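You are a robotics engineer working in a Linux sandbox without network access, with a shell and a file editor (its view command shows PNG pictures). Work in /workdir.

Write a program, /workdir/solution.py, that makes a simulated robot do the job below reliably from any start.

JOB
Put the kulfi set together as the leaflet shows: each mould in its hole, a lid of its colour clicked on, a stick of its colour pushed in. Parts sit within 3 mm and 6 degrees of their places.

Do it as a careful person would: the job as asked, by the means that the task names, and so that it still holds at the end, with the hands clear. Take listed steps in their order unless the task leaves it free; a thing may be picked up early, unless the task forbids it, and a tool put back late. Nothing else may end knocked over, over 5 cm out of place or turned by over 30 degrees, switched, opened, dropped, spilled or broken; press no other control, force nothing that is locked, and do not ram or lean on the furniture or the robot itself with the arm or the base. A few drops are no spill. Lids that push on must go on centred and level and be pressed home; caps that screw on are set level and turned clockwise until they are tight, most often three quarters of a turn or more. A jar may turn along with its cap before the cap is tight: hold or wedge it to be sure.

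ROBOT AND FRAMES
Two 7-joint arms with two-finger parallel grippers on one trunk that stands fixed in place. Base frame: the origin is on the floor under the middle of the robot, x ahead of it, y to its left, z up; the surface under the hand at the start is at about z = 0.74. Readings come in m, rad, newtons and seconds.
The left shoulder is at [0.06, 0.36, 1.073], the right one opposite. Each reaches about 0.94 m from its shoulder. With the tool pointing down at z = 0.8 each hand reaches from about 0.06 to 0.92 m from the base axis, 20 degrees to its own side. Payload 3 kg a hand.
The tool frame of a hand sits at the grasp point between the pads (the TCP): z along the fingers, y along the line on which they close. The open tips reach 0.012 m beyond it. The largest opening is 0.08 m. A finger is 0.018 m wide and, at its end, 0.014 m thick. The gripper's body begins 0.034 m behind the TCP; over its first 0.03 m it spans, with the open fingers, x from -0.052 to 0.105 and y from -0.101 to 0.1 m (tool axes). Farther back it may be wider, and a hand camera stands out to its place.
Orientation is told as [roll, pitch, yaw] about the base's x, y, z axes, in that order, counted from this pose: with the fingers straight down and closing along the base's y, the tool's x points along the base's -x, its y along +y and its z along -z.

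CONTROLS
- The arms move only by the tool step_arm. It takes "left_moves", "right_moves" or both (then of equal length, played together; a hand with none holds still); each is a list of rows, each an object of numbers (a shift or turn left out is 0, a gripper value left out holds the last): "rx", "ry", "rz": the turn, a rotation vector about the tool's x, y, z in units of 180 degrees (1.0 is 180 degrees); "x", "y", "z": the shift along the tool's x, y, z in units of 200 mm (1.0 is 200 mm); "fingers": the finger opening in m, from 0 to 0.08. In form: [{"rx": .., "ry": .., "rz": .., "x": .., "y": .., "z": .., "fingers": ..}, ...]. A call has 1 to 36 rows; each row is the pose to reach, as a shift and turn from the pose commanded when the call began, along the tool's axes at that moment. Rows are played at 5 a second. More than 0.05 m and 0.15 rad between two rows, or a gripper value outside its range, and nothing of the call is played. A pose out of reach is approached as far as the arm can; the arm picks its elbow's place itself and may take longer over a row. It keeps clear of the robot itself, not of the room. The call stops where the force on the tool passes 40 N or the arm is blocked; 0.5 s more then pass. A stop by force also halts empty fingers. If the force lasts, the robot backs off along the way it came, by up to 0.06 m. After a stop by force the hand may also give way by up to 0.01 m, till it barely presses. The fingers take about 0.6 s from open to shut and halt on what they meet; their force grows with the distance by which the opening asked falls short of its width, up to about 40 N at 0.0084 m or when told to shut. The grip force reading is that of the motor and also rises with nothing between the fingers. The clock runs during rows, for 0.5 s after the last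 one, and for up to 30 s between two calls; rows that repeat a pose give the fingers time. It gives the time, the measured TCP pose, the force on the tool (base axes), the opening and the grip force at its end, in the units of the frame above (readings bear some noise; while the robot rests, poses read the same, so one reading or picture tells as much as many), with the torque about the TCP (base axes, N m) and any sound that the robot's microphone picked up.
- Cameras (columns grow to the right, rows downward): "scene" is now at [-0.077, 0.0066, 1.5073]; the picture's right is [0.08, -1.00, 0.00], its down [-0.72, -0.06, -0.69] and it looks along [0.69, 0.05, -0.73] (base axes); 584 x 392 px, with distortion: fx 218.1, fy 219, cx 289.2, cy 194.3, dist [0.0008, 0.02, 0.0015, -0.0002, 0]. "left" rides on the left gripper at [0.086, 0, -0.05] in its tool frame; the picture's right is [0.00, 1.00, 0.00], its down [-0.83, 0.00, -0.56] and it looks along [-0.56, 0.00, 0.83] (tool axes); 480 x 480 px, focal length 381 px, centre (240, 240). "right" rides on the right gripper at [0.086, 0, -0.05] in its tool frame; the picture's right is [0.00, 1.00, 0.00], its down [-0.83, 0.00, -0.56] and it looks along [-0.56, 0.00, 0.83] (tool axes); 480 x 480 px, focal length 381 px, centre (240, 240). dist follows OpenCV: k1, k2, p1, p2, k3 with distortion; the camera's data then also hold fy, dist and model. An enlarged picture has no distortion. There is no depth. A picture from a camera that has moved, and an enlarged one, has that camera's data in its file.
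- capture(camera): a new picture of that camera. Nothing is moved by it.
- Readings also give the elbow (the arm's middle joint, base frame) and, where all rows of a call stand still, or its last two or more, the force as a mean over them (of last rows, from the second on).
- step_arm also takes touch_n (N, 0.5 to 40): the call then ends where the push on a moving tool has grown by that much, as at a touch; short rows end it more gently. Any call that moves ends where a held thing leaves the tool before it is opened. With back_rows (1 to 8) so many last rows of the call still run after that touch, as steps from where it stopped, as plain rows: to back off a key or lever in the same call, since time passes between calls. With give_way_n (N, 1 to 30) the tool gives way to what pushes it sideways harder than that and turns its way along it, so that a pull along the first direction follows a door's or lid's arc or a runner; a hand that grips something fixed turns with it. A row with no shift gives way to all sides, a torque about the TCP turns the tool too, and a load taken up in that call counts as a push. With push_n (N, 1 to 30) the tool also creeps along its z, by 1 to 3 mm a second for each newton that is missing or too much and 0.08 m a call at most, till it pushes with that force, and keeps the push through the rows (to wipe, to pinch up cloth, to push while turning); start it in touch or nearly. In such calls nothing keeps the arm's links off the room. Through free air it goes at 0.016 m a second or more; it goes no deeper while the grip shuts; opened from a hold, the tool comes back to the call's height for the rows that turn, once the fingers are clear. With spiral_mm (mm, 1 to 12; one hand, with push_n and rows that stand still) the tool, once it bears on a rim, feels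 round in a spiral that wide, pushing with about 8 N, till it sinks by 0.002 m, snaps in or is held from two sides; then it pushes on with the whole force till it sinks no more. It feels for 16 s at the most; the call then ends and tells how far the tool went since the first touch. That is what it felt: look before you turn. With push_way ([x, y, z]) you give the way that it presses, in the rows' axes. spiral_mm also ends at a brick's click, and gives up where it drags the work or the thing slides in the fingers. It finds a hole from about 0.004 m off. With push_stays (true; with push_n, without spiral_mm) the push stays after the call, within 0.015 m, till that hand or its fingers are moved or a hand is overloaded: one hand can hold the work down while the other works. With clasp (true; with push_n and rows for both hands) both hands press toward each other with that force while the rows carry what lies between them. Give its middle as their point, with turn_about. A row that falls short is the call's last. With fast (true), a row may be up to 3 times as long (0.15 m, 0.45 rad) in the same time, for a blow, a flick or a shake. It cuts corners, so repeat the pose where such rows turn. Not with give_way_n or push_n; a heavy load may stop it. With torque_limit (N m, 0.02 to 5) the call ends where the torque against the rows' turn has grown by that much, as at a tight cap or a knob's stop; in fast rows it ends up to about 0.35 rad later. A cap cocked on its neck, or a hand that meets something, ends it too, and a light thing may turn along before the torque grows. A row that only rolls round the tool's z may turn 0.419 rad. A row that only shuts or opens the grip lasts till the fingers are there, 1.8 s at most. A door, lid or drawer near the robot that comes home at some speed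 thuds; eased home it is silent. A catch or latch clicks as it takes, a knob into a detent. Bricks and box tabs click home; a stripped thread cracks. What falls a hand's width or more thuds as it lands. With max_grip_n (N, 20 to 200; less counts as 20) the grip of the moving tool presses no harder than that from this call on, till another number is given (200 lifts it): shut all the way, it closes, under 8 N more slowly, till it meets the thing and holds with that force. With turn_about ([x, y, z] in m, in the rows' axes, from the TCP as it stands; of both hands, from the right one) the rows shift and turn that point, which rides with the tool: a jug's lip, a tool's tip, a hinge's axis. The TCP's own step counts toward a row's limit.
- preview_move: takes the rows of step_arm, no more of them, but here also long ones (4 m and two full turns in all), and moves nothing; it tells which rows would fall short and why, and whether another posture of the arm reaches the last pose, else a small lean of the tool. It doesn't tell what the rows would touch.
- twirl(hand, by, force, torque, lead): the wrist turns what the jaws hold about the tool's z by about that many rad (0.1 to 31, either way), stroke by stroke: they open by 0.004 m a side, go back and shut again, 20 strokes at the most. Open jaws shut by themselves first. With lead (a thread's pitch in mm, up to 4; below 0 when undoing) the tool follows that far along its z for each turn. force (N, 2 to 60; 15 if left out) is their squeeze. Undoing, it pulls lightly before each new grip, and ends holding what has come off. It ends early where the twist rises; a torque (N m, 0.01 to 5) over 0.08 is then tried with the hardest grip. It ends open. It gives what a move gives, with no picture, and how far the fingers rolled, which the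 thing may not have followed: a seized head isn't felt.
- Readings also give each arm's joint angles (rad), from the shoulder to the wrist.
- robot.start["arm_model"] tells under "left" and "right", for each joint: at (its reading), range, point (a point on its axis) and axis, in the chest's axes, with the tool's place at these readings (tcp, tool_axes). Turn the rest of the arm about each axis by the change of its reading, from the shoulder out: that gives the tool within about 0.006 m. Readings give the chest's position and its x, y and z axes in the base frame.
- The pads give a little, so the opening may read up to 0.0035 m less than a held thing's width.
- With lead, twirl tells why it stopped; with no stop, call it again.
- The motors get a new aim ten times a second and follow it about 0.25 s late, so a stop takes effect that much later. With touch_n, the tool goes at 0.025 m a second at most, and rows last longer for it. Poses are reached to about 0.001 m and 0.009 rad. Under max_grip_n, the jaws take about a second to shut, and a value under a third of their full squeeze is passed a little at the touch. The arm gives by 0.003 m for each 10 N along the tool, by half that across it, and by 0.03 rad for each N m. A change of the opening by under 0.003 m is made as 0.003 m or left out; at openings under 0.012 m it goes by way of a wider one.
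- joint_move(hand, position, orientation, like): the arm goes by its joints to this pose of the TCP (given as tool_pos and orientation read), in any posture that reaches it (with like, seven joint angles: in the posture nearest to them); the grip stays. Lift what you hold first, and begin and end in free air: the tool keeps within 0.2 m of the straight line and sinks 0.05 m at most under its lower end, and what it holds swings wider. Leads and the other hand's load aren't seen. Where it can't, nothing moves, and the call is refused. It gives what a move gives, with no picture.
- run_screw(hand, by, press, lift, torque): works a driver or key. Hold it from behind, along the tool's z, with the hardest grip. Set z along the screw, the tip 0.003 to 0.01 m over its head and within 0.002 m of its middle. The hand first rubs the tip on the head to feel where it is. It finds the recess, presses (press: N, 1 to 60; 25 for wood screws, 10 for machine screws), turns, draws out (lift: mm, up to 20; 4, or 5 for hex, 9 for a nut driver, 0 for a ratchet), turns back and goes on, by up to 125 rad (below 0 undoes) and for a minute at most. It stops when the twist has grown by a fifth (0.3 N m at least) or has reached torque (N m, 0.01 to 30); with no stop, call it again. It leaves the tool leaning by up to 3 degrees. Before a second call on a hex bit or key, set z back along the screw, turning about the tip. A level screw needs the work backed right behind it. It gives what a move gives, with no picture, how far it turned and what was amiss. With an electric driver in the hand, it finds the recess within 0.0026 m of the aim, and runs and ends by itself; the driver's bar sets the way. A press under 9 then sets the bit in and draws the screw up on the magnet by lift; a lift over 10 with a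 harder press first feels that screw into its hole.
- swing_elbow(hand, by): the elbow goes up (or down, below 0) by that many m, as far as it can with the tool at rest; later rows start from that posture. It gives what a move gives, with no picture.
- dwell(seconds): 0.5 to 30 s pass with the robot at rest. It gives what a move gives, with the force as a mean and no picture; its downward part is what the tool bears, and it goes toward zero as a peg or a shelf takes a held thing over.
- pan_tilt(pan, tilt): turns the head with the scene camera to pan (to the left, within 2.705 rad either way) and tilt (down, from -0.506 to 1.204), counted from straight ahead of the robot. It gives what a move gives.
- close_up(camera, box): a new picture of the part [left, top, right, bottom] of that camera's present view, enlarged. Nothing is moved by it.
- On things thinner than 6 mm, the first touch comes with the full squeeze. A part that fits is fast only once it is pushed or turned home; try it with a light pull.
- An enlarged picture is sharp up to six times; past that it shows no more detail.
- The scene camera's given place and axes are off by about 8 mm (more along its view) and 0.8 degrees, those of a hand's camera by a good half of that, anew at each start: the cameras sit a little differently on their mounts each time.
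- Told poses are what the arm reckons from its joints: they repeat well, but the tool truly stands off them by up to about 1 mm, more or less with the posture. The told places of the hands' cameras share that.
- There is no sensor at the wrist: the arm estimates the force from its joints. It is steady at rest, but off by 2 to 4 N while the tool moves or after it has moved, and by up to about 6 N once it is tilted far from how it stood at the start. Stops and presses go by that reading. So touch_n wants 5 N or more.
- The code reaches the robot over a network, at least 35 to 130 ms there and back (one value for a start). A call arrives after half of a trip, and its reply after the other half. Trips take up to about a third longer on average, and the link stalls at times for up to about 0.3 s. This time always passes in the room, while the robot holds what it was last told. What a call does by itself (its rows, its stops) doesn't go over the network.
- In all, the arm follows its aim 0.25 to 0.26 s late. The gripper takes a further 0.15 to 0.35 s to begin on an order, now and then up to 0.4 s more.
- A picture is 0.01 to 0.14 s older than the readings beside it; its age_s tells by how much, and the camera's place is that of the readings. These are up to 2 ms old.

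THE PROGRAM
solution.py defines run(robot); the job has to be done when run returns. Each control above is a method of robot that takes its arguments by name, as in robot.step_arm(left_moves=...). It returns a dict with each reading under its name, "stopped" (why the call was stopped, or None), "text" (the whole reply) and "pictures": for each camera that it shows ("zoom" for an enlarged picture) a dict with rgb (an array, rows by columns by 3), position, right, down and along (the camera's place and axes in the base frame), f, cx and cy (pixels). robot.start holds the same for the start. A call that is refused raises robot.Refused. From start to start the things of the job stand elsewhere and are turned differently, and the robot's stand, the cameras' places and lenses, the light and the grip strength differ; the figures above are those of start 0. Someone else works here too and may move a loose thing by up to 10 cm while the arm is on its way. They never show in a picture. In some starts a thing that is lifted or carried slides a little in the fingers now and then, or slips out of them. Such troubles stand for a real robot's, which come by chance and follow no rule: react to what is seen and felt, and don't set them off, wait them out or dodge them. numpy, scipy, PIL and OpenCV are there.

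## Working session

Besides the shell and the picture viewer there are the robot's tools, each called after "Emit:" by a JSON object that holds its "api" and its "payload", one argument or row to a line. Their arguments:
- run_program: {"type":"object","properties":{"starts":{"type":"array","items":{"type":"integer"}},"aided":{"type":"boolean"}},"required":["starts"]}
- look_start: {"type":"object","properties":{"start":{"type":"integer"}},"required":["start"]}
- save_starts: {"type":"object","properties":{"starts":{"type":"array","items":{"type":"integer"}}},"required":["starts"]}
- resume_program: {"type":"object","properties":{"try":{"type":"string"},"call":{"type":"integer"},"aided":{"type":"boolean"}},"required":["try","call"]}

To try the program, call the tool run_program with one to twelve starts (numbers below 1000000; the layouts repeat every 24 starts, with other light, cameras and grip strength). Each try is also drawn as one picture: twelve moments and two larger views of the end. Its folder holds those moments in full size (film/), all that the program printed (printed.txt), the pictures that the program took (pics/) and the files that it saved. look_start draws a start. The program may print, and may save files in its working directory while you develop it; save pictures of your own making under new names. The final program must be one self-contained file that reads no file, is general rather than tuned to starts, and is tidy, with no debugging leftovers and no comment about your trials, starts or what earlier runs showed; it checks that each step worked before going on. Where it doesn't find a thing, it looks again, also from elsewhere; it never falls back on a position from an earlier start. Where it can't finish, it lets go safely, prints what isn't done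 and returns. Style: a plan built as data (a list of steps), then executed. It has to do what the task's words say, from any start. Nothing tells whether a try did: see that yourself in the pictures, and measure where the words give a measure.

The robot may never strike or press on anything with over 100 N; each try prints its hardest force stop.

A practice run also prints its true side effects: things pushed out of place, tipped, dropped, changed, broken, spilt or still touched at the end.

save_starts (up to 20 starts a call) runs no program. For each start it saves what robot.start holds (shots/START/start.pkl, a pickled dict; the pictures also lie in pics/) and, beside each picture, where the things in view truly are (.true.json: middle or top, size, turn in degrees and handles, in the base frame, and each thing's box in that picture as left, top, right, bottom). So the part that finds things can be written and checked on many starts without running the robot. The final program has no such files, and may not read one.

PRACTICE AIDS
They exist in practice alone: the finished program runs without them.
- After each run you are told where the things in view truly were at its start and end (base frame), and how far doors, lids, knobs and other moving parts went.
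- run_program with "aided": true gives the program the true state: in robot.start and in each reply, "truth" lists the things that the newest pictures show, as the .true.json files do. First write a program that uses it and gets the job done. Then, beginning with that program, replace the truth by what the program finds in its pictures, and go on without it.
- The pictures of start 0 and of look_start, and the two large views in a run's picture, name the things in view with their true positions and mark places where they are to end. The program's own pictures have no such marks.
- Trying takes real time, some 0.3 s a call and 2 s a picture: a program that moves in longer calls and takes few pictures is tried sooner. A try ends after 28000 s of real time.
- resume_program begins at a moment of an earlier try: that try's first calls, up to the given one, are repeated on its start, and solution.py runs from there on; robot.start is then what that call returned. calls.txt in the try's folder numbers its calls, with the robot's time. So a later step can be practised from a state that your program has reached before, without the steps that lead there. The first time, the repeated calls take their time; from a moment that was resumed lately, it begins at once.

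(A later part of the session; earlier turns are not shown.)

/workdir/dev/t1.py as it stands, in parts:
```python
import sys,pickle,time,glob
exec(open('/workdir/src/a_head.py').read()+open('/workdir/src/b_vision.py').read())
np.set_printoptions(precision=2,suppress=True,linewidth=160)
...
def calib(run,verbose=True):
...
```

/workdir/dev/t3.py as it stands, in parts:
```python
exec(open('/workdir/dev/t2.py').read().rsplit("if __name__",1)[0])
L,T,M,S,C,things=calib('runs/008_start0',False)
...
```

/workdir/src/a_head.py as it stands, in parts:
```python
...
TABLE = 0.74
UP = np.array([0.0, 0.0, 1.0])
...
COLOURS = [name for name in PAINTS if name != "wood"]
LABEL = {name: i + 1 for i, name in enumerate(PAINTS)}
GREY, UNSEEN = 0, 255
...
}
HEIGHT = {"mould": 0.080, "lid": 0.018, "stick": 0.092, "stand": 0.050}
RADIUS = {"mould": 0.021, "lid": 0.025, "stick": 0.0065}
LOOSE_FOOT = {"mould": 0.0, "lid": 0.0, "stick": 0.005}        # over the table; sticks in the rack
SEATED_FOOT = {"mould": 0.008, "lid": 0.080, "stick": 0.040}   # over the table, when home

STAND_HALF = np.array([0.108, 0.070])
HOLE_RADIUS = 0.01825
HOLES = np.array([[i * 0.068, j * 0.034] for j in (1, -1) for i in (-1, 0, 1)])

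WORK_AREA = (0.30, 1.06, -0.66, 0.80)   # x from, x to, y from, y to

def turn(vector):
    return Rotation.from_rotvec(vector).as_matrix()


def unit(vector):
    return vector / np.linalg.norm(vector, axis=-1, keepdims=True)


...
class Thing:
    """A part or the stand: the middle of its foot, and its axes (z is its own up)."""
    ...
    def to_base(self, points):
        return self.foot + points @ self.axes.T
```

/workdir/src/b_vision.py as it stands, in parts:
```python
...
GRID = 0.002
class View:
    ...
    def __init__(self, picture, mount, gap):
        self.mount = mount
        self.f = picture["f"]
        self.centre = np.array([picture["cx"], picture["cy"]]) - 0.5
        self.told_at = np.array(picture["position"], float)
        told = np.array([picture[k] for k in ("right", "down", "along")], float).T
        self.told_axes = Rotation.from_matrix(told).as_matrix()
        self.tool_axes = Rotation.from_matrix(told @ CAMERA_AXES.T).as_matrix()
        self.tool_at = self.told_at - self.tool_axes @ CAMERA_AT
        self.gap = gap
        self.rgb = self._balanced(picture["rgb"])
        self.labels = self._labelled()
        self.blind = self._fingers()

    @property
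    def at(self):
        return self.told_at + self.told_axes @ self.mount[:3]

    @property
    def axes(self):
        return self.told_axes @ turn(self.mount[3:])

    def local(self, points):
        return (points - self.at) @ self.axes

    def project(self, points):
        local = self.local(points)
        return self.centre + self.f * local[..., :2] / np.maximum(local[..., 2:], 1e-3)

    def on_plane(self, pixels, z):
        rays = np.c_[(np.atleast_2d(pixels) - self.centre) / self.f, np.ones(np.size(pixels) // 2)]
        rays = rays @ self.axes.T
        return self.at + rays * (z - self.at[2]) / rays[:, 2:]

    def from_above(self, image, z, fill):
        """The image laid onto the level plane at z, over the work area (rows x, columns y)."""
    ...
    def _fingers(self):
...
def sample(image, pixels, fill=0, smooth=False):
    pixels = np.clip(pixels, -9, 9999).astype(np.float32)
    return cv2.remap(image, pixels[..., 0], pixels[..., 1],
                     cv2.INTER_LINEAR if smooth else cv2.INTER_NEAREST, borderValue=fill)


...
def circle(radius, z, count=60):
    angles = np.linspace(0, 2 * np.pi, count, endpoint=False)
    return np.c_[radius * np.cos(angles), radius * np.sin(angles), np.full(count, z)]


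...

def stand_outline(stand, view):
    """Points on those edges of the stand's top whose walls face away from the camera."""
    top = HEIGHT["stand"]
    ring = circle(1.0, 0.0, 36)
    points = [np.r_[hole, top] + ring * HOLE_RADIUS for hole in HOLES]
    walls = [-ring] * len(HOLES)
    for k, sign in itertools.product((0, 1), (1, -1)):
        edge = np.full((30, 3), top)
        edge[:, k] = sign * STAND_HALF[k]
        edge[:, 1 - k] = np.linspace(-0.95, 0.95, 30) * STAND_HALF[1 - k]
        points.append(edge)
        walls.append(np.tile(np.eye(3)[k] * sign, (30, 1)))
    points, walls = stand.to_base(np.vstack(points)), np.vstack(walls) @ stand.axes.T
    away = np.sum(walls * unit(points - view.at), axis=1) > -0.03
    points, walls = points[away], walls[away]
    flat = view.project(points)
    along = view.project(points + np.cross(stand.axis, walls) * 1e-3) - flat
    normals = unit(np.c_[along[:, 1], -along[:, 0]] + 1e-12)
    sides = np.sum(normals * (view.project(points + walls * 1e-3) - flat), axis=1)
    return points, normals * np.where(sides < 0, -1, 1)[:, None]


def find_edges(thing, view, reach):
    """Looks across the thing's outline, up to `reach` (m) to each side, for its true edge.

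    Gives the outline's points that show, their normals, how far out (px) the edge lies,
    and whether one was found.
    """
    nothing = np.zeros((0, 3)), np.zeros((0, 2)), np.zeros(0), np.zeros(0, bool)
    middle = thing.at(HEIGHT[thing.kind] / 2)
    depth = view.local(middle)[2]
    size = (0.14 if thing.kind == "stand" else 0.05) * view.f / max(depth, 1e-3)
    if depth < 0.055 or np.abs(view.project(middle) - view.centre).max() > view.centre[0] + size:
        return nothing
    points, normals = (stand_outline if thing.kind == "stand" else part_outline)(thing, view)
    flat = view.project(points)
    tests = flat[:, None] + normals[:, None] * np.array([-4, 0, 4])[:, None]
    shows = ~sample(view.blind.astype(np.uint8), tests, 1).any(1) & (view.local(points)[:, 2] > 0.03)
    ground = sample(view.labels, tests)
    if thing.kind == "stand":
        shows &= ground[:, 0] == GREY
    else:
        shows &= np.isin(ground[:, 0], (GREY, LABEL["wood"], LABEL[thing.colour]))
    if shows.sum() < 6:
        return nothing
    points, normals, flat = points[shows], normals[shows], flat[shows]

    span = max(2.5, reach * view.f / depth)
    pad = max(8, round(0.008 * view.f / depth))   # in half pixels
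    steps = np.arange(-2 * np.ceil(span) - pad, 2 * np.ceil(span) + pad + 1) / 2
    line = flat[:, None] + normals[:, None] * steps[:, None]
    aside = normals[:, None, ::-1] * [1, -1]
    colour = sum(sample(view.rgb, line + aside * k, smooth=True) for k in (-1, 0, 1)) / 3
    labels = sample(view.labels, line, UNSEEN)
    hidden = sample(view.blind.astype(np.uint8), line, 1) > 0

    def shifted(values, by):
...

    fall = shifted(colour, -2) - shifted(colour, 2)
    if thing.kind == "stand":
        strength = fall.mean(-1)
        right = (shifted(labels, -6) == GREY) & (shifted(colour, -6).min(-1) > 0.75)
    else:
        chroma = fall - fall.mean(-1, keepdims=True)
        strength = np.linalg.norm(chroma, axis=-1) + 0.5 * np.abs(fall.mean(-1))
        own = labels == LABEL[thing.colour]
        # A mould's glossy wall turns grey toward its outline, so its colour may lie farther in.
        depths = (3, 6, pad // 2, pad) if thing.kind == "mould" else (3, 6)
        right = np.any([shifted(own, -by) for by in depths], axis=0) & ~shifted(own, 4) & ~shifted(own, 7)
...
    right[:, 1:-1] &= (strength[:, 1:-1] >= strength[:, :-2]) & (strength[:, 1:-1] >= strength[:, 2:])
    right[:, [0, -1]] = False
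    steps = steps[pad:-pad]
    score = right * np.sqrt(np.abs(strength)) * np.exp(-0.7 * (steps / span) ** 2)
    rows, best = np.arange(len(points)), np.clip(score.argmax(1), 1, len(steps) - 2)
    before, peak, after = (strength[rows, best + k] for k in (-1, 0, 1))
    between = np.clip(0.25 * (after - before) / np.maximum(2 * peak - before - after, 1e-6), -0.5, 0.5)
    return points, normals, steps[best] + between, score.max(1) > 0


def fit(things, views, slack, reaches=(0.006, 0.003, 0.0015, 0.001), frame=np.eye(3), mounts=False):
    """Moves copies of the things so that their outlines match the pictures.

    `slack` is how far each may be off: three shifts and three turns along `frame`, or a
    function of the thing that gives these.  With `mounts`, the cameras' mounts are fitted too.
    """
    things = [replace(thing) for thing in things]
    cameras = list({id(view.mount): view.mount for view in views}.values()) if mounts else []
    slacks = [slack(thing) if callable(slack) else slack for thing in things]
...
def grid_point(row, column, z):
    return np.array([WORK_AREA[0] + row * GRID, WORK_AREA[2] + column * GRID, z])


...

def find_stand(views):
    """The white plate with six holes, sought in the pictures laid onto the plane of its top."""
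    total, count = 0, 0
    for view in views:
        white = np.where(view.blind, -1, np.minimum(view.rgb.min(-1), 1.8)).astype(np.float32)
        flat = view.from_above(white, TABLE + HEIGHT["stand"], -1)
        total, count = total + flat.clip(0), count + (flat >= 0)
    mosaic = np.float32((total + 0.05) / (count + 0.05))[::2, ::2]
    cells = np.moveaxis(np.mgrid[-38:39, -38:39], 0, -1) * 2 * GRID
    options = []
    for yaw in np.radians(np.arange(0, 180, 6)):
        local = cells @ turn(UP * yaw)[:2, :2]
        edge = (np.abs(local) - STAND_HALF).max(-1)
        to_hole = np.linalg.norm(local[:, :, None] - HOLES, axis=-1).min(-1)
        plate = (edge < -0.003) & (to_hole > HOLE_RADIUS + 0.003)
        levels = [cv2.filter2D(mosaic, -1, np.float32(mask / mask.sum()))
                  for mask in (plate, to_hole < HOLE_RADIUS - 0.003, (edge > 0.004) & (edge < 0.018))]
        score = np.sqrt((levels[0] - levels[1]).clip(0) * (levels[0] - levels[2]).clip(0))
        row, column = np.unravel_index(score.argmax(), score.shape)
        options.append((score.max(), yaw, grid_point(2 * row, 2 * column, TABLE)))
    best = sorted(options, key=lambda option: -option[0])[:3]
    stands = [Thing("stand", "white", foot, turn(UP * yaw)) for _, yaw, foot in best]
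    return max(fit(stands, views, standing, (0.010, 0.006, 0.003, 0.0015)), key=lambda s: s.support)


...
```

View /workdir/dev/v.png

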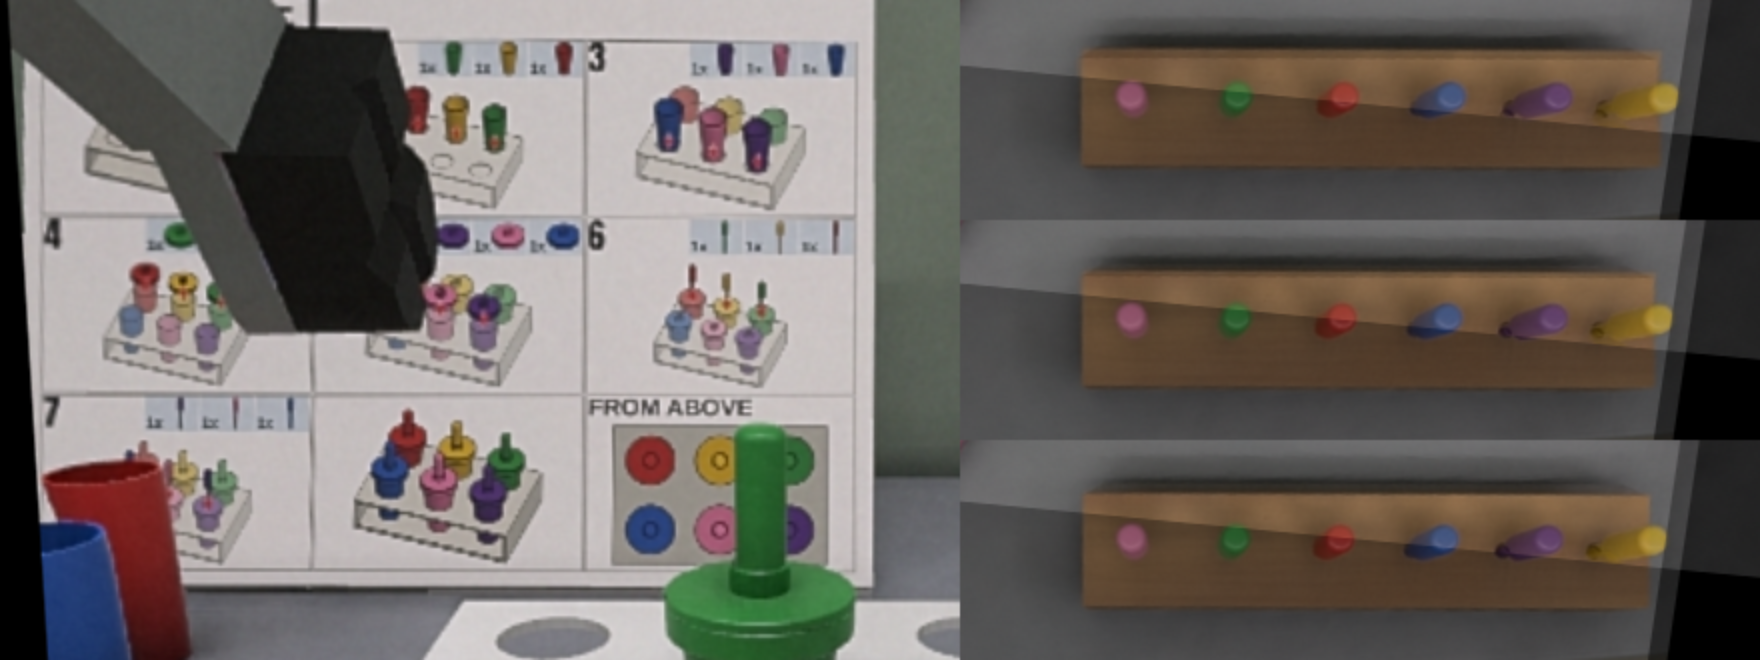

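```bash
cd /workdir
python3 - <<'E'
s=open('src/b_vision.py').read()
s=s.replace("        self.blind = self._fingers()\n","        self._blind = None, None\n")
s=s.replace('''    def local(self, points):''','''    @property
    def blind(self):
        """Mask of what the fingers hide."""
        mount, mask = self._blind
        if mask is None or np.abs(mount - self.mount).max() > 0.0005:
            self._blind = mount, mask = self.mount.copy(), self._fingers()
        return mask

    def local(self, points):''')
s=s.replace('''def stand_outline(stand, view):
    """Points on those edges of the stand's top whose walls face away from the camera."""
''','''def brinks(thing, points, walls, view):
    """Of the points on a top's edges, those whose walls face away from the camera, with normals."""
    points, walls = thing.to_base(points), walls @ thing.axes.T
    away = np.sum(walls * unit(points - view.at), axis=1) > -0.03
    points, walls = points[away], walls[away]
    flat = view.project(points)
    along = view.project(points + np.cross(thing.axis, walls) * 1e-3) - flat
    normals = unit(np.c_[along[:, 1], -along[:, 0]] + 1e-12)
    sides = np.sum(normals * (view.project(points + walls * 1e-3) - flat), axis=1)
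    return points, normals * np.where(sides < 0, -1, 1)[:, None]


def mouth_outline(mould, view):
    ring = circle(1.0, 0.0, 100)
    return brinks(mould, ring * MOUTH_RADIUS + UP * HEIGHT["mould"], -ring, view)


def stand_outline(stand, view):
''')
a=s.index("    points, walls = stand.to_base(np.vstack(points))"); b=s.index("def find_edges")
s=s[:a]+"    return brinks(stand, np.vstack(points), np.vstack(walls), view)\n\n\n"+s[b:]
a=s.index("def find_edges"); b=s.index("def fit(")
s=s[:a]+'''def find_edges(thing, view, reach):
    """Looks across the thing's outline, up to `reach` (m) to each side, for its true edge.

    Gives the outline's points that show, their normals, how far out (px) the edge lies,
    and whether one was found.
    """
    found = [(np.zeros((0, 3)), np.zeros((0, 2)), np.zeros(0), np.zeros(0, bool))]
    middle = thing.at(HEIGHT[thing.kind] / 2)
    depth = view.local(middle)[2]
    size = (0.14 if thing.kind == "stand" else 0.05) * view.f / max(depth, 1e-3)
    if depth > 0.055 and np.abs(view.project(middle) - view.centre).max() < view.centre.max() + size:
        outlines = [stand_outline if thing.kind == "stand" else part_outline]
        if thing.kind == "mould" and depth < 0.25 and thing.axis @ unit(view.at - thing.at(0.08)) > 0.2:
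            outlines.append(mouth_outline)
        found += [edges_along(outline, thing, view, reach, view.f / depth) for outline in outlines]
    return [np.concatenate(column) for column in zip(*filter(None, found))]


def edges_along(outline, thing, view, reach, scale):
    points, normals = outline(thing, view)
    if len(points) < 6:
        return None
    paint = LABEL.get(thing.colour, GREY)
    blind = view.blind.astype(np.uint8)
    flat = view.project(points)
    tests = flat[:, None] + normals[:, None] * np.array([-4, 0, 4])[:, None]
    shows = ~sample(blind, tests, 1).any(1) & (view.local(points)[:, 2] > 0.03)
    shows &= np.isin(sample(view.labels, tests)[:, 0], (GREY, paint, LABEL["wood"] if paint else GREY))
    if shows.sum() < 6:
        return None
    points, normals, flat = points[shows], normals[shows], flat[shows]

    span = max(2.5, reach * scale)
    pad = max(8, round(0.008 * scale))   # this and the shifts below count half pixels
    steps = np.arange(-2 * np.ceil(span) - pad, 2 * np.ceil(span) + pad + 1) / 2
    line = flat[:, None] + normals[:, None] * steps[:, None]
    aside = normals[:, None, ::-1] * [1, -1]
    colour = sum(sample(view.rgb, line + aside * k, smooth=True) for k in (-1, 0, 1)) / 3
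    own = sample(view.labels, line, UNSEEN) == paint
    hidden = sample(blind, line, 1) > 0

    def shifted(values, by):
        return values[:, pad + by:len(steps) - pad + by]

    fall = shifted(colour, -2) - shifted(colour, 2)
    if outline is stand_outline:
        strength = fall.mean(-1)
        right = shifted(own, -6) & (shifted(colour, -6).min(-1) > 0.75)
    elif outline is mouth_outline:
        strength = fall.mean(-1)
        right = shifted(own, -3)
    else:
        chroma = fall - fall.mean(-1, keepdims=True)
        strength = np.linalg.norm(chroma, axis=-1) + 0.5 * np.abs(fall.mean(-1))
        # A mould's glossy wall turns grey toward its outline, so its colour may lie farther in.
        depths = (3, 6, pad // 2, pad) if thing.kind == "mould" else (3, 6)
        right = np.any([shifted(own, -by) for by in depths], axis=0) & ~shifted(own, 4) & ~shifted(own, 7)
    right &= ~shifted(hidden, -4) & ~shifted(hidden, 4) & (strength > 0.035)
    right[:, 1:-1] &= (strength[:, 1:-1] >= strength[:, :-2]) & (strength[:, 1:-1] >= strength[:, 2:])
    right[:, [0, -1]] = False
    steps = steps[pad:-pad]
    score = right * np.sqrt(np.abs(strength)) * np.exp(-0.7 * (steps / span) ** 2)
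    rows, best = np.arange(len(points)), np.clip(score.argmax(1), 1, len(steps) - 2)
    before, peak, after = (strength[rows, best + k] for k in (-1, 0, 1))
    between = np.clip(0.25 * (after - before) / np.maximum(2 * peak - before - after, 1e-6), -0.5, 0.5)
    return points, normals, steps[best] + between, score.max(1) > 0


'''+s[b:]
s=s.replace('''def find_stand(views):
    """The white plate with six holes, sought in the pictures laid onto the plane of its top."""
    total, count = 0, 0
    for view in views:
        white = np.where(view.blind, -1, np.minimum(view.rgb.min(-1), 1.8)).astype(np.float32)
        flat = view.from_above(white, TABLE + HEIGHT["stand"], -1)
        total, count = total + flat.clip(0), count + (flat >= 0)
    mosaic = np.float32((total + 0.05) / (count + 0.05))[::2, ::2]
    cells = np.moveaxis(np.mgrid[-38:39, -38:39], 0, -1) * 2 * GRID
    options = []
    for yaw in np.radians(np.arange(0, 180, 6)):
        local = cells @ turn(UP * yaw)[:2, :2]
        edge = (np.abs(local) - STAND_HALF).max(-1)
        to_hole = np.linalg.norm(local[:, :, None] - HOLES, axis=-1).min(-1)
        plate = (edge < -0.003) & (to_hole > HOLE_RADIUS + 0.003)
        levels = [cv2.filter2D(mosaic, -1, np.float32(mask / mask.sum()))
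                  for mask in (plate, to_hole < HOLE_RADIUS - 0.003, (edge > 0.004) & (edge < 0.018))]
        score = np.sqrt((levels[0] - levels[1]).clip(0) * (levels[0] - levels[2]).clip(0))
        row, column = np.unravel_index(score.argmax(), score.shape)
        options.append((score.max(), yaw, grid_point(2 * row, 2 * column, TABLE)))
    best = sorted(options, key=lambda option: -option[0])[:3]
    stands = [Thing("stand", "white", foot, turn(UP * yaw)) for _, yaw, foot in best]
    return max(fit(stands, views, standing, (0.010, 0.006, 0.003, 0.0015)), key=lambda s: s.support)
''','''def best_places(views, images, z, masks, step):
    """Where a flat pattern at height z lies: (score, yaw, place), best first.

    `masks` gives the pattern's bright region and its darker ones, from its own coordinates.
    """
    total, count = 0, 0
    for view, image in zip(views, images):
        flat = view.from_above(np.where(view.blind, -1, image).astype(np.float32), z, -1)[::2, ::2]
        total, count = total + flat.clip(0), count + (flat >= 0)
    mosaic = np.float32(total / (count + 0.05))
    cells = np.moveaxis(np.mgrid[-42:43, -42:43], 0, -1) * 2 * GRID
    options = []
    for yaw in np.radians(np.arange(0, 180, step)):
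        bright, *darker = [cv2.filter2D(mosaic, -1, np.float32(mask / mask.sum()))
                           for mask in masks(cells @ turn(UP * yaw)[:2, :2])]
        score = np.prod([(bright - level).clip(0) for level in darker], axis=0)
        row, column = np.unravel_index(score.argmax(), score.shape)
        options.append((score.max(), yaw, grid_point(2 * row, 2 * column, TABLE)))
    return sorted(options, key=lambda option: -option[0])


def find_stand(views):
    """The white plate with six holes."""
    def masks(local):
        edge = (np.abs(local) - STAND_HALF).max(-1)
        hole = np.linalg.norm(local[:, :, None] - HOLES, axis=-1).min(-1) - HOLE_RADIUS
        return (edge < -0.003) & (hole > 0.003), hole < -0.003, (edge > 0.004) & (edge < 0.018)

    whites = [np.minimum(view.rgb.min(-1), 1.8) for view in views]
    stands = [Thing("stand", "white", foot, turn(UP * yaw))
              for _, yaw, foot in best_places(views, whites, TABLE + HEIGHT["stand"], masks, 6)[:3]]
    return max(fit(stands, views, standing, (0.010, 0.006, 0.003, 0.0015)), key=lambda s: s.support)


def find_rack(views):
    """The wooden block that the sticks come in."""
    def masks(local):
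        edge = (np.abs(local) - RACK_HALF).max(-1)
        return edge < 0, (edge > 0.002) & (edge < 0.016)

    woods = [view.labels == LABEL["wood"] for view in views]
    score, yaw, foot = best_places(views, woods, TABLE + HEIGHT["rack"], masks, 2)[0]
    return Thing("rack", "wood", foot, turn(UP * yaw), score)


def read_leaflet(view):
    """The leaflet's "from above" panel: its colours, row by row from the top left, and its pose."""
    discs = []
    for colour in COLOURS:
        mask = cv2.morphologyEx(np.uint8(view.labels == LABEL[colour]), cv2.MORPH_CLOSE, np.ones((3, 3)))
        for contour in cv2.findContours(mask, cv2.RETR_EXTERNAL, cv2.CHAIN_APPROX_NONE)[0]:
            area = cv2.contourArea(contour)
            if area > 60 and len(contour) > 5:
                centre, (short, long), _ = cv2.fitEllipse(contour)
                if abs(area - np.pi / 4 * short * long) < 0.05 * area and long < 2 * short:
                    discs.append((colour, np.array(centre), area))
    lattice = np.array([[i, j, 0.0] for j in (0.5, -0.5) for i in (-1, 0, 1)]) * LEAFLET_PITCH
    for _, middle, area in discs:
        six = [d for d in discs if np.linalg.norm(d[1] - middle) < 2.7 * area ** 0.5 and 0.6 < d[2] / area < 1.6]
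        if sorted(d[0] for d in six) != sorted(COLOURS):
            continue
        spots = view.on_plane(np.array([d[1] for d in six]), TABLE + LEAFLET_PANEL_Z)
        spots -= spots.mean(0)
        right = np.linalg.svd(spots)[2][0]
        right *= -np.sign(right[1])
        far_first = np.argsort(-spots @ np.cross(UP, right))
        order = [k for row in far_first.reshape(2, 3) for k in sorted(row, key=lambda k: spots[k] @ right)]
        pixels = np.array([six[k][1] for k in order])
        heights = TABLE + LEAFLET_PANEL_Z + lattice[:, 1] * np.cos(LEAFLET_LEAN)
        spots = np.array([view.on_plane(pixel, z)[0] for pixel, z in zip(pixels, heights)])
        right = unit(lattice[:, 0] @ spots)
        up = UP * np.cos(LEAFLET_LEAN) + np.cross(UP, right) * np.sin(LEAFLET_LEAN)
        panel = Thing("leaflet", "white", spots.mean(0), np.array([right, up, np.cross(right, up)]).T)
        if np.abs(panel.to_base(lattice) - spots).max() < 0.15 * LEAFLET_PITCH:
            return [six[k][0] for k in order], panel
    return None
''')
open('src/b_vision.py','w').write(s)
s=open('src/a_head.py').read()
s=s.replace('"stand": 0.050}','"stand": 0.050, "rack": 0.040}')
s=s.replace('''STAND_HALF =''','''MOUTH_RADIUS = 0.0195

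RACK_HALF = np.array([0.140, 0.028])
STAND_HALF =''').replace('''when home

MOUTH''','''when home
MOUTH''')
s=s.replace('''WORK_AREA =''','''# The leaflet leans back on a prop.  Its extent counts from the middle of its last panel.
LEAFLET_PITCH, LEAFLET_PANEL_Z, LEAFLET_LEAN = 0.0344, 0.043, np.radians(30)
LEAFLET_LEFT, LEAFLET_RIGHT, LEAFLET_TOP = 0.355, 0.085, 0.28

WORK_AREA =''')
open('src/a_head.py','w').write(s)
E
python3 dev/t3.py | grep -A1 -E "^m_|^\["
cat > dev/t5.py <<'E'
exec(open('/workdir/dev/t2.py').read().rsplit("if __name__",1)[0])
np.set_printoptions(precision=3)
for n,run in enumerate(sys.argv[1:]):
    L,T,M,S,C,things=calib(run,False)
    r=find_rack(S); print('rack',r.foot,np.degrees(r.yaw),r.support,np.mean([t['centre'] for k,t in T.items() if 'stick' in k],0),T['red stick']['yaw'])
    for v in S+C:
        o=read_leaflet(v)
        if o: print('   ',o[0],o[1].foot,np.degrees(o[1].yaw).round(1))
    o=[]
    for t in things:
        if t.kind=='mould':
            for v in C:
                d=v.local(t.at(.04))[2]
                if 0.06<d<0.25:
                    e=edges_along(mouth_outline,t,v,0.001,v.f/d)
                    if e and e[3].sum()>20: o.append((np.median(e[2][e[3]]*v.local(e[0][e[3]])[:,2]/v.f*1e3),e[3].mean()))
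    print('mouth',np.median(o,0),np.std(o,0),len(o))
E
python3 dev/t5.py runs/008_start*
```

```text
[ 0.23 -1.   -4.53] [-0.31  0.35  0.32]
[ 1.5  -0.89 -4.29] [-0.56 -0.14 -0.39]
lid_held grip pt [ 0.95 -0.12  0.45] foot [ 1.04 -0.09 13.95] axis deg [-0.39 -0.1 ] sup 0.89 world foot [ 648.45 -174.54  986.41]
--
m_held grip pt [0.5  0.07 0.46] foot [ 0.1   0.64 72.46] axis deg [ 0.32 -0.45] sup 0.64 world foot [549.11 480.99 857.98]
      [(10.0, 1, -1.01), (20.0, 12, 0.17), (30.0, 10, 0.07), (40.0, 10, 0.01), (50.0, 10, -0.1), (60.0, 3, -0.26), (80.0, 30, -0.0)]
--
m_after [644.95  30.58 748.  ] 0.6935483870967742
m_after [644.61  30.92 748.91] 0.6989247311827957
      [(50.0, 3, -0.41), (60.0, 6, -0.36), (70.0, 12, -0.47), (80.0, 109, -0.02)]
m_after_z [644.83  30.8  748.  ] 0.6697674418604651
m_after_z [644.39  31.24 749.16] 0.6697674418604651
      [(60.0, 5, -0.01), (70.0, 16, 0.01), (80.0, 123, -0.0)]
rack [0.5   0.128 0.74 ] 94.0 0.78443754 [0.499 0.13  0.791] -86.0
    ['red', 'yellow', 'green', 'blue', 'pink', 'purple'] [0.918 0.05  0.783] -90.6
    ['red', 'yellow', 'green', 'blue', 'pink', 'purple'] [0.919 0.05  0.783] -90.6
    ['red', 'yellow', 'green', 'blue', 'pink', 'purple'] [0.918 0.049 0.783] -90.8
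    ['red', 'yellow', 'green', 'blue', 'pink', 'purple'] [0.918 0.05  0.783] -90.6
mouth [0.036 1.   ] [0.119 0.   ] 7
rack [ 0.576 -0.02   0.74 ] 82.0 0.7193154 [ 0.579 -0.02   0.791] -98.0
    ['red', 'yellow', 'green', 'blue', 'pink', 'purple'] [ 0.97  -0.062  0.783] -91.3
    ['red', 'yellow', 'green', 'blue', 'pink', 'purple'] [ 0.969 -0.062  0.783] -91.3
mouth [-0.076  1.   ] [0.215 0.012] 17
rack [0.548 0.036 0.74 ] 89.99999999999999 0.80659163 [0.549 0.034 0.791] -90.0
    ['red', 'yellow', 'green', 'blue', 'pink', 'purple'] [ 0.939 -0.056  0.783] -89.9
    ['red', 'yellow', 'green', 'blue', 'pink', 'purple'] [ 0.938 -0.055  0.783] -89.9
mouth [-0.005  1.   ] [0.143 0.09 ] 12
rack [ 0.508 -0.016  0.74 ] 82.0 0.78731173 [ 0.51  -0.013  0.791] -98.0
    ['red', 'yellow', 'green', 'blue', 'pink', 'purple'] [ 0.921 -0.163  0.783] -92.8
    ['red', 'yellow', 'green', 'blue', 'pink', 'purple'] [ 0.922 -0.16   0.783] -93.1
mouth [-0.064  1.   ] [0.227 0.   ] 13
```

```bash
cd /workdir && ls -la . src dev && cat src/a_head.py
```

```text
.:
total 40
drwxr-xr-x  8 agent agent 4096 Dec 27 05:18 .
drwxr-xr-x 22 root  root  4096 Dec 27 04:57 ..
drwxr-xr-x  2 agent agent 4096 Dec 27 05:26 dev
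drwxr-xr-x  2 agent agent 4096 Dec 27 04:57 pics
drwxr-xr-x 11 agent agent 4096 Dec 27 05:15 runs
drwxr-xr-x 26 agent agent 4096 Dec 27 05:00 shots
-rw-r--r--  1 agent agent 4003 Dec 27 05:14 solution.py
drwxr-xr-x  2 agent agent 4096 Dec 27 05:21 src
drwxr-xr-x  3 agent agent 4096 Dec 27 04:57 start0

dev:
total 30316
drwxr-xr-x 2 agent agent    4096 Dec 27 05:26 .
drwxr-xr-x 8 agent agent    4096 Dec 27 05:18 ..
-rw-r--r-- 1 agent agent    1571 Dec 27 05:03 a1.py
-rw-r--r-- 1 agent agent    2857 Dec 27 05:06 common.py
-rw-r--r-- 1 agent agent 3522682 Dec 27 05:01 m.png
-rw-r--r-- 1 agent agent 4000937 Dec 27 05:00 m0.png
-rw-r--r-- 1 agent agent 4334708 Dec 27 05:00 m1.png
-rw-r--r-- 1 agent agent 4178848 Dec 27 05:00 m2.png
-rw-r--r-- 1 agent agent 4223753 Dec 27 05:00 m3.png
-rw-r--r-- 1 agent agent 4275900 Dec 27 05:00 m4.png
-rw-r--r-- 1 agent agent 4243866 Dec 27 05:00 m5.png
-rw-r--r-- 1 agent agent    1005 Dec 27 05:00 mont.py
-rw-r--r-- 1 agent agent     573 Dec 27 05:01 mont2.py
-rw-r--r-- 1 agent agent     537 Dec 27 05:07 sheet.py
-rw-r--r-- 1 agent agent    1717 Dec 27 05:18 t1.py
-rw-r--r-- 1 agent agent    1963 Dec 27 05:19 t2.py
-rw-r--r-- 1 agent agent    1911 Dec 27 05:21 t3.py
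-rw-r--r-- 1 agent agent    2543 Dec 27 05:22 t4.py
-rw-r--r-- 1 agent agent     840 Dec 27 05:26 t5.py
-rw-r--r-- 1 agent agent   33548 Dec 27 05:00 truth.txt
-rw-r--r-- 1 agent agent 2154761 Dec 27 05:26 v.png

src:
total 36
drwxr-xr-x 2 agent agent  4096 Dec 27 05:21 .
drwxr-xr-x 8 agent agent  4096 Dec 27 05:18 ..
-rw-r--r-- 1 agent agent  3434 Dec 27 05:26 a_head.py
-rw-r--r-- 1 agent agent 22017 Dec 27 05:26 b_vision.py
"""Puts the kulfi set together as its leaflet shows.

The hand cameras survey the table, are calibrated on what they see, and read the
leaflet.  The stand is drawn to where both hands reach it well.  Then every mould,
lid and stick is looked at, picked, measured in the fingers, lined up with its seat,
pressed home and checked.  The steps are the list that make_plan() builds.
"""
import itertools
from dataclasses import dataclass, field, replace

import cv2
import numpy as np
from scipy.spatial.transform import Rotation

# ---------------------------------------------------------------- the things (m)

TABLE = 0.74
UP = np.array([0.0, 0.0, 1.0])

# Hue (degrees) and least saturation, with the table taken as grey.
PAINTS = {"red": (3, 0.50), "yellow": (47, 0.58), "green": (123, 0.36), "blue": (219, 0.42),
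          "purple": (272, 0.34), "pink": (337, 0.25), "wood": (27, 0.36)}
COLOURS = [name for name in PAINTS if name != "wood"]
LABEL = {name: i + 1 for i, name in enumerate(PAINTS)}
GREY, UNSEEN = 0, 255

# Each part is a stack of convex pieces, each piece a list of circles (radius, height).
SHAPES = {
    "mould": [[(0.013, 0.0), (0.021, 0.073), (0.021, 0.080)]],
    "lid": [[(0.025, 0.0), (0.025, 0.011)], [(0.008, 0.011), (0.008, 0.018)]],
    "stick": [[(0.0017, 0.0), (0.003, 0.004), (0.003, 0.058)],
              [(0.0065, 0.058), (0.0065, 0.089), (0.0056, 0.0912), (0.0035, 0.092)]],
}
HEIGHT = {"mould": 0.080, "lid": 0.018, "stick": 0.092, "stand": 0.050, "rack": 0.040}
RADIUS = {"mould": 0.021, "lid": 0.025, "stick": 0.0065}
LOOSE_FOOT = {"mould": 0.0, "lid": 0.0, "stick": 0.005}        # over the table; sticks in the rack
SEATED_FOOT = {"mould": 0.008, "lid": 0.080, "stick": 0.040}   # over the table, when home
MOUTH_RADIUS = 0.0195

RACK_HALF = np.array([0.140, 0.028])
STAND_HALF = np.array([0.108, 0.070])
HOLE_RADIUS = 0.01825
HOLES = np.array([[i * 0.068, j * 0.034] for j in (1, -1) for i in (-1, 0, 1)])

# The leaflet leans back on a prop.  Its extent counts from the middle of its last panel.
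LEAFLET_PITCH, LEAFLET_PANEL_Z, LEAFLET_LEAN = 0.0344, 0.043, np.radians(30)
LEAFLET_LEFT, LEAFLET_RIGHT, LEAFLET_TOP = 0.355, 0.085, 0.28

WORK_AREA = (0.30, 1.06, -0.66, 0.80)   # x from, x to, y from, y to


def turn(vector):
    return Rotation.from_rotvec(vector).as_matrix()


def unit(vector):
    return vector / np.linalg.norm(vector, axis=-1, keepdims=True)


def heading(angle):
    return np.array([np.cos(angle), np.sin(angle), 0.0])


def wrap(angle):
    return (angle + np.pi) % (2 * np.pi) - np.pi


def angle_between(a, b):
    return float(np.arctan2(np.linalg.norm(np.cross(a, b)), a @ b))


@dataclass
class Thing:
    """A part or the stand: the middle of its foot, and its axes (z is its own up)."""
    kind: str
    colour: str
    foot: np.ndarray
    axes: np.ndarray = field(default_factory=lambda: np.eye(3))
    support: float = 0.0   # share of its outline that the pictures bear out

    @property
    def name(self):
        return f"{self.colour} {self.kind}"

    @property
    def axis(self):
        return self.axes[:, 2]

    @property
    def lean(self):
        return angle_between(self.axis, UP)

    @property
    def yaw(self):
        return float(np.arctan2(self.axes[1, 0], self.axes[0, 0]))

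    def at(self, height):
        return self.foot + self.axis * height

    def to_base(self, points):
        return self.foot + points @ self.axes.T
```

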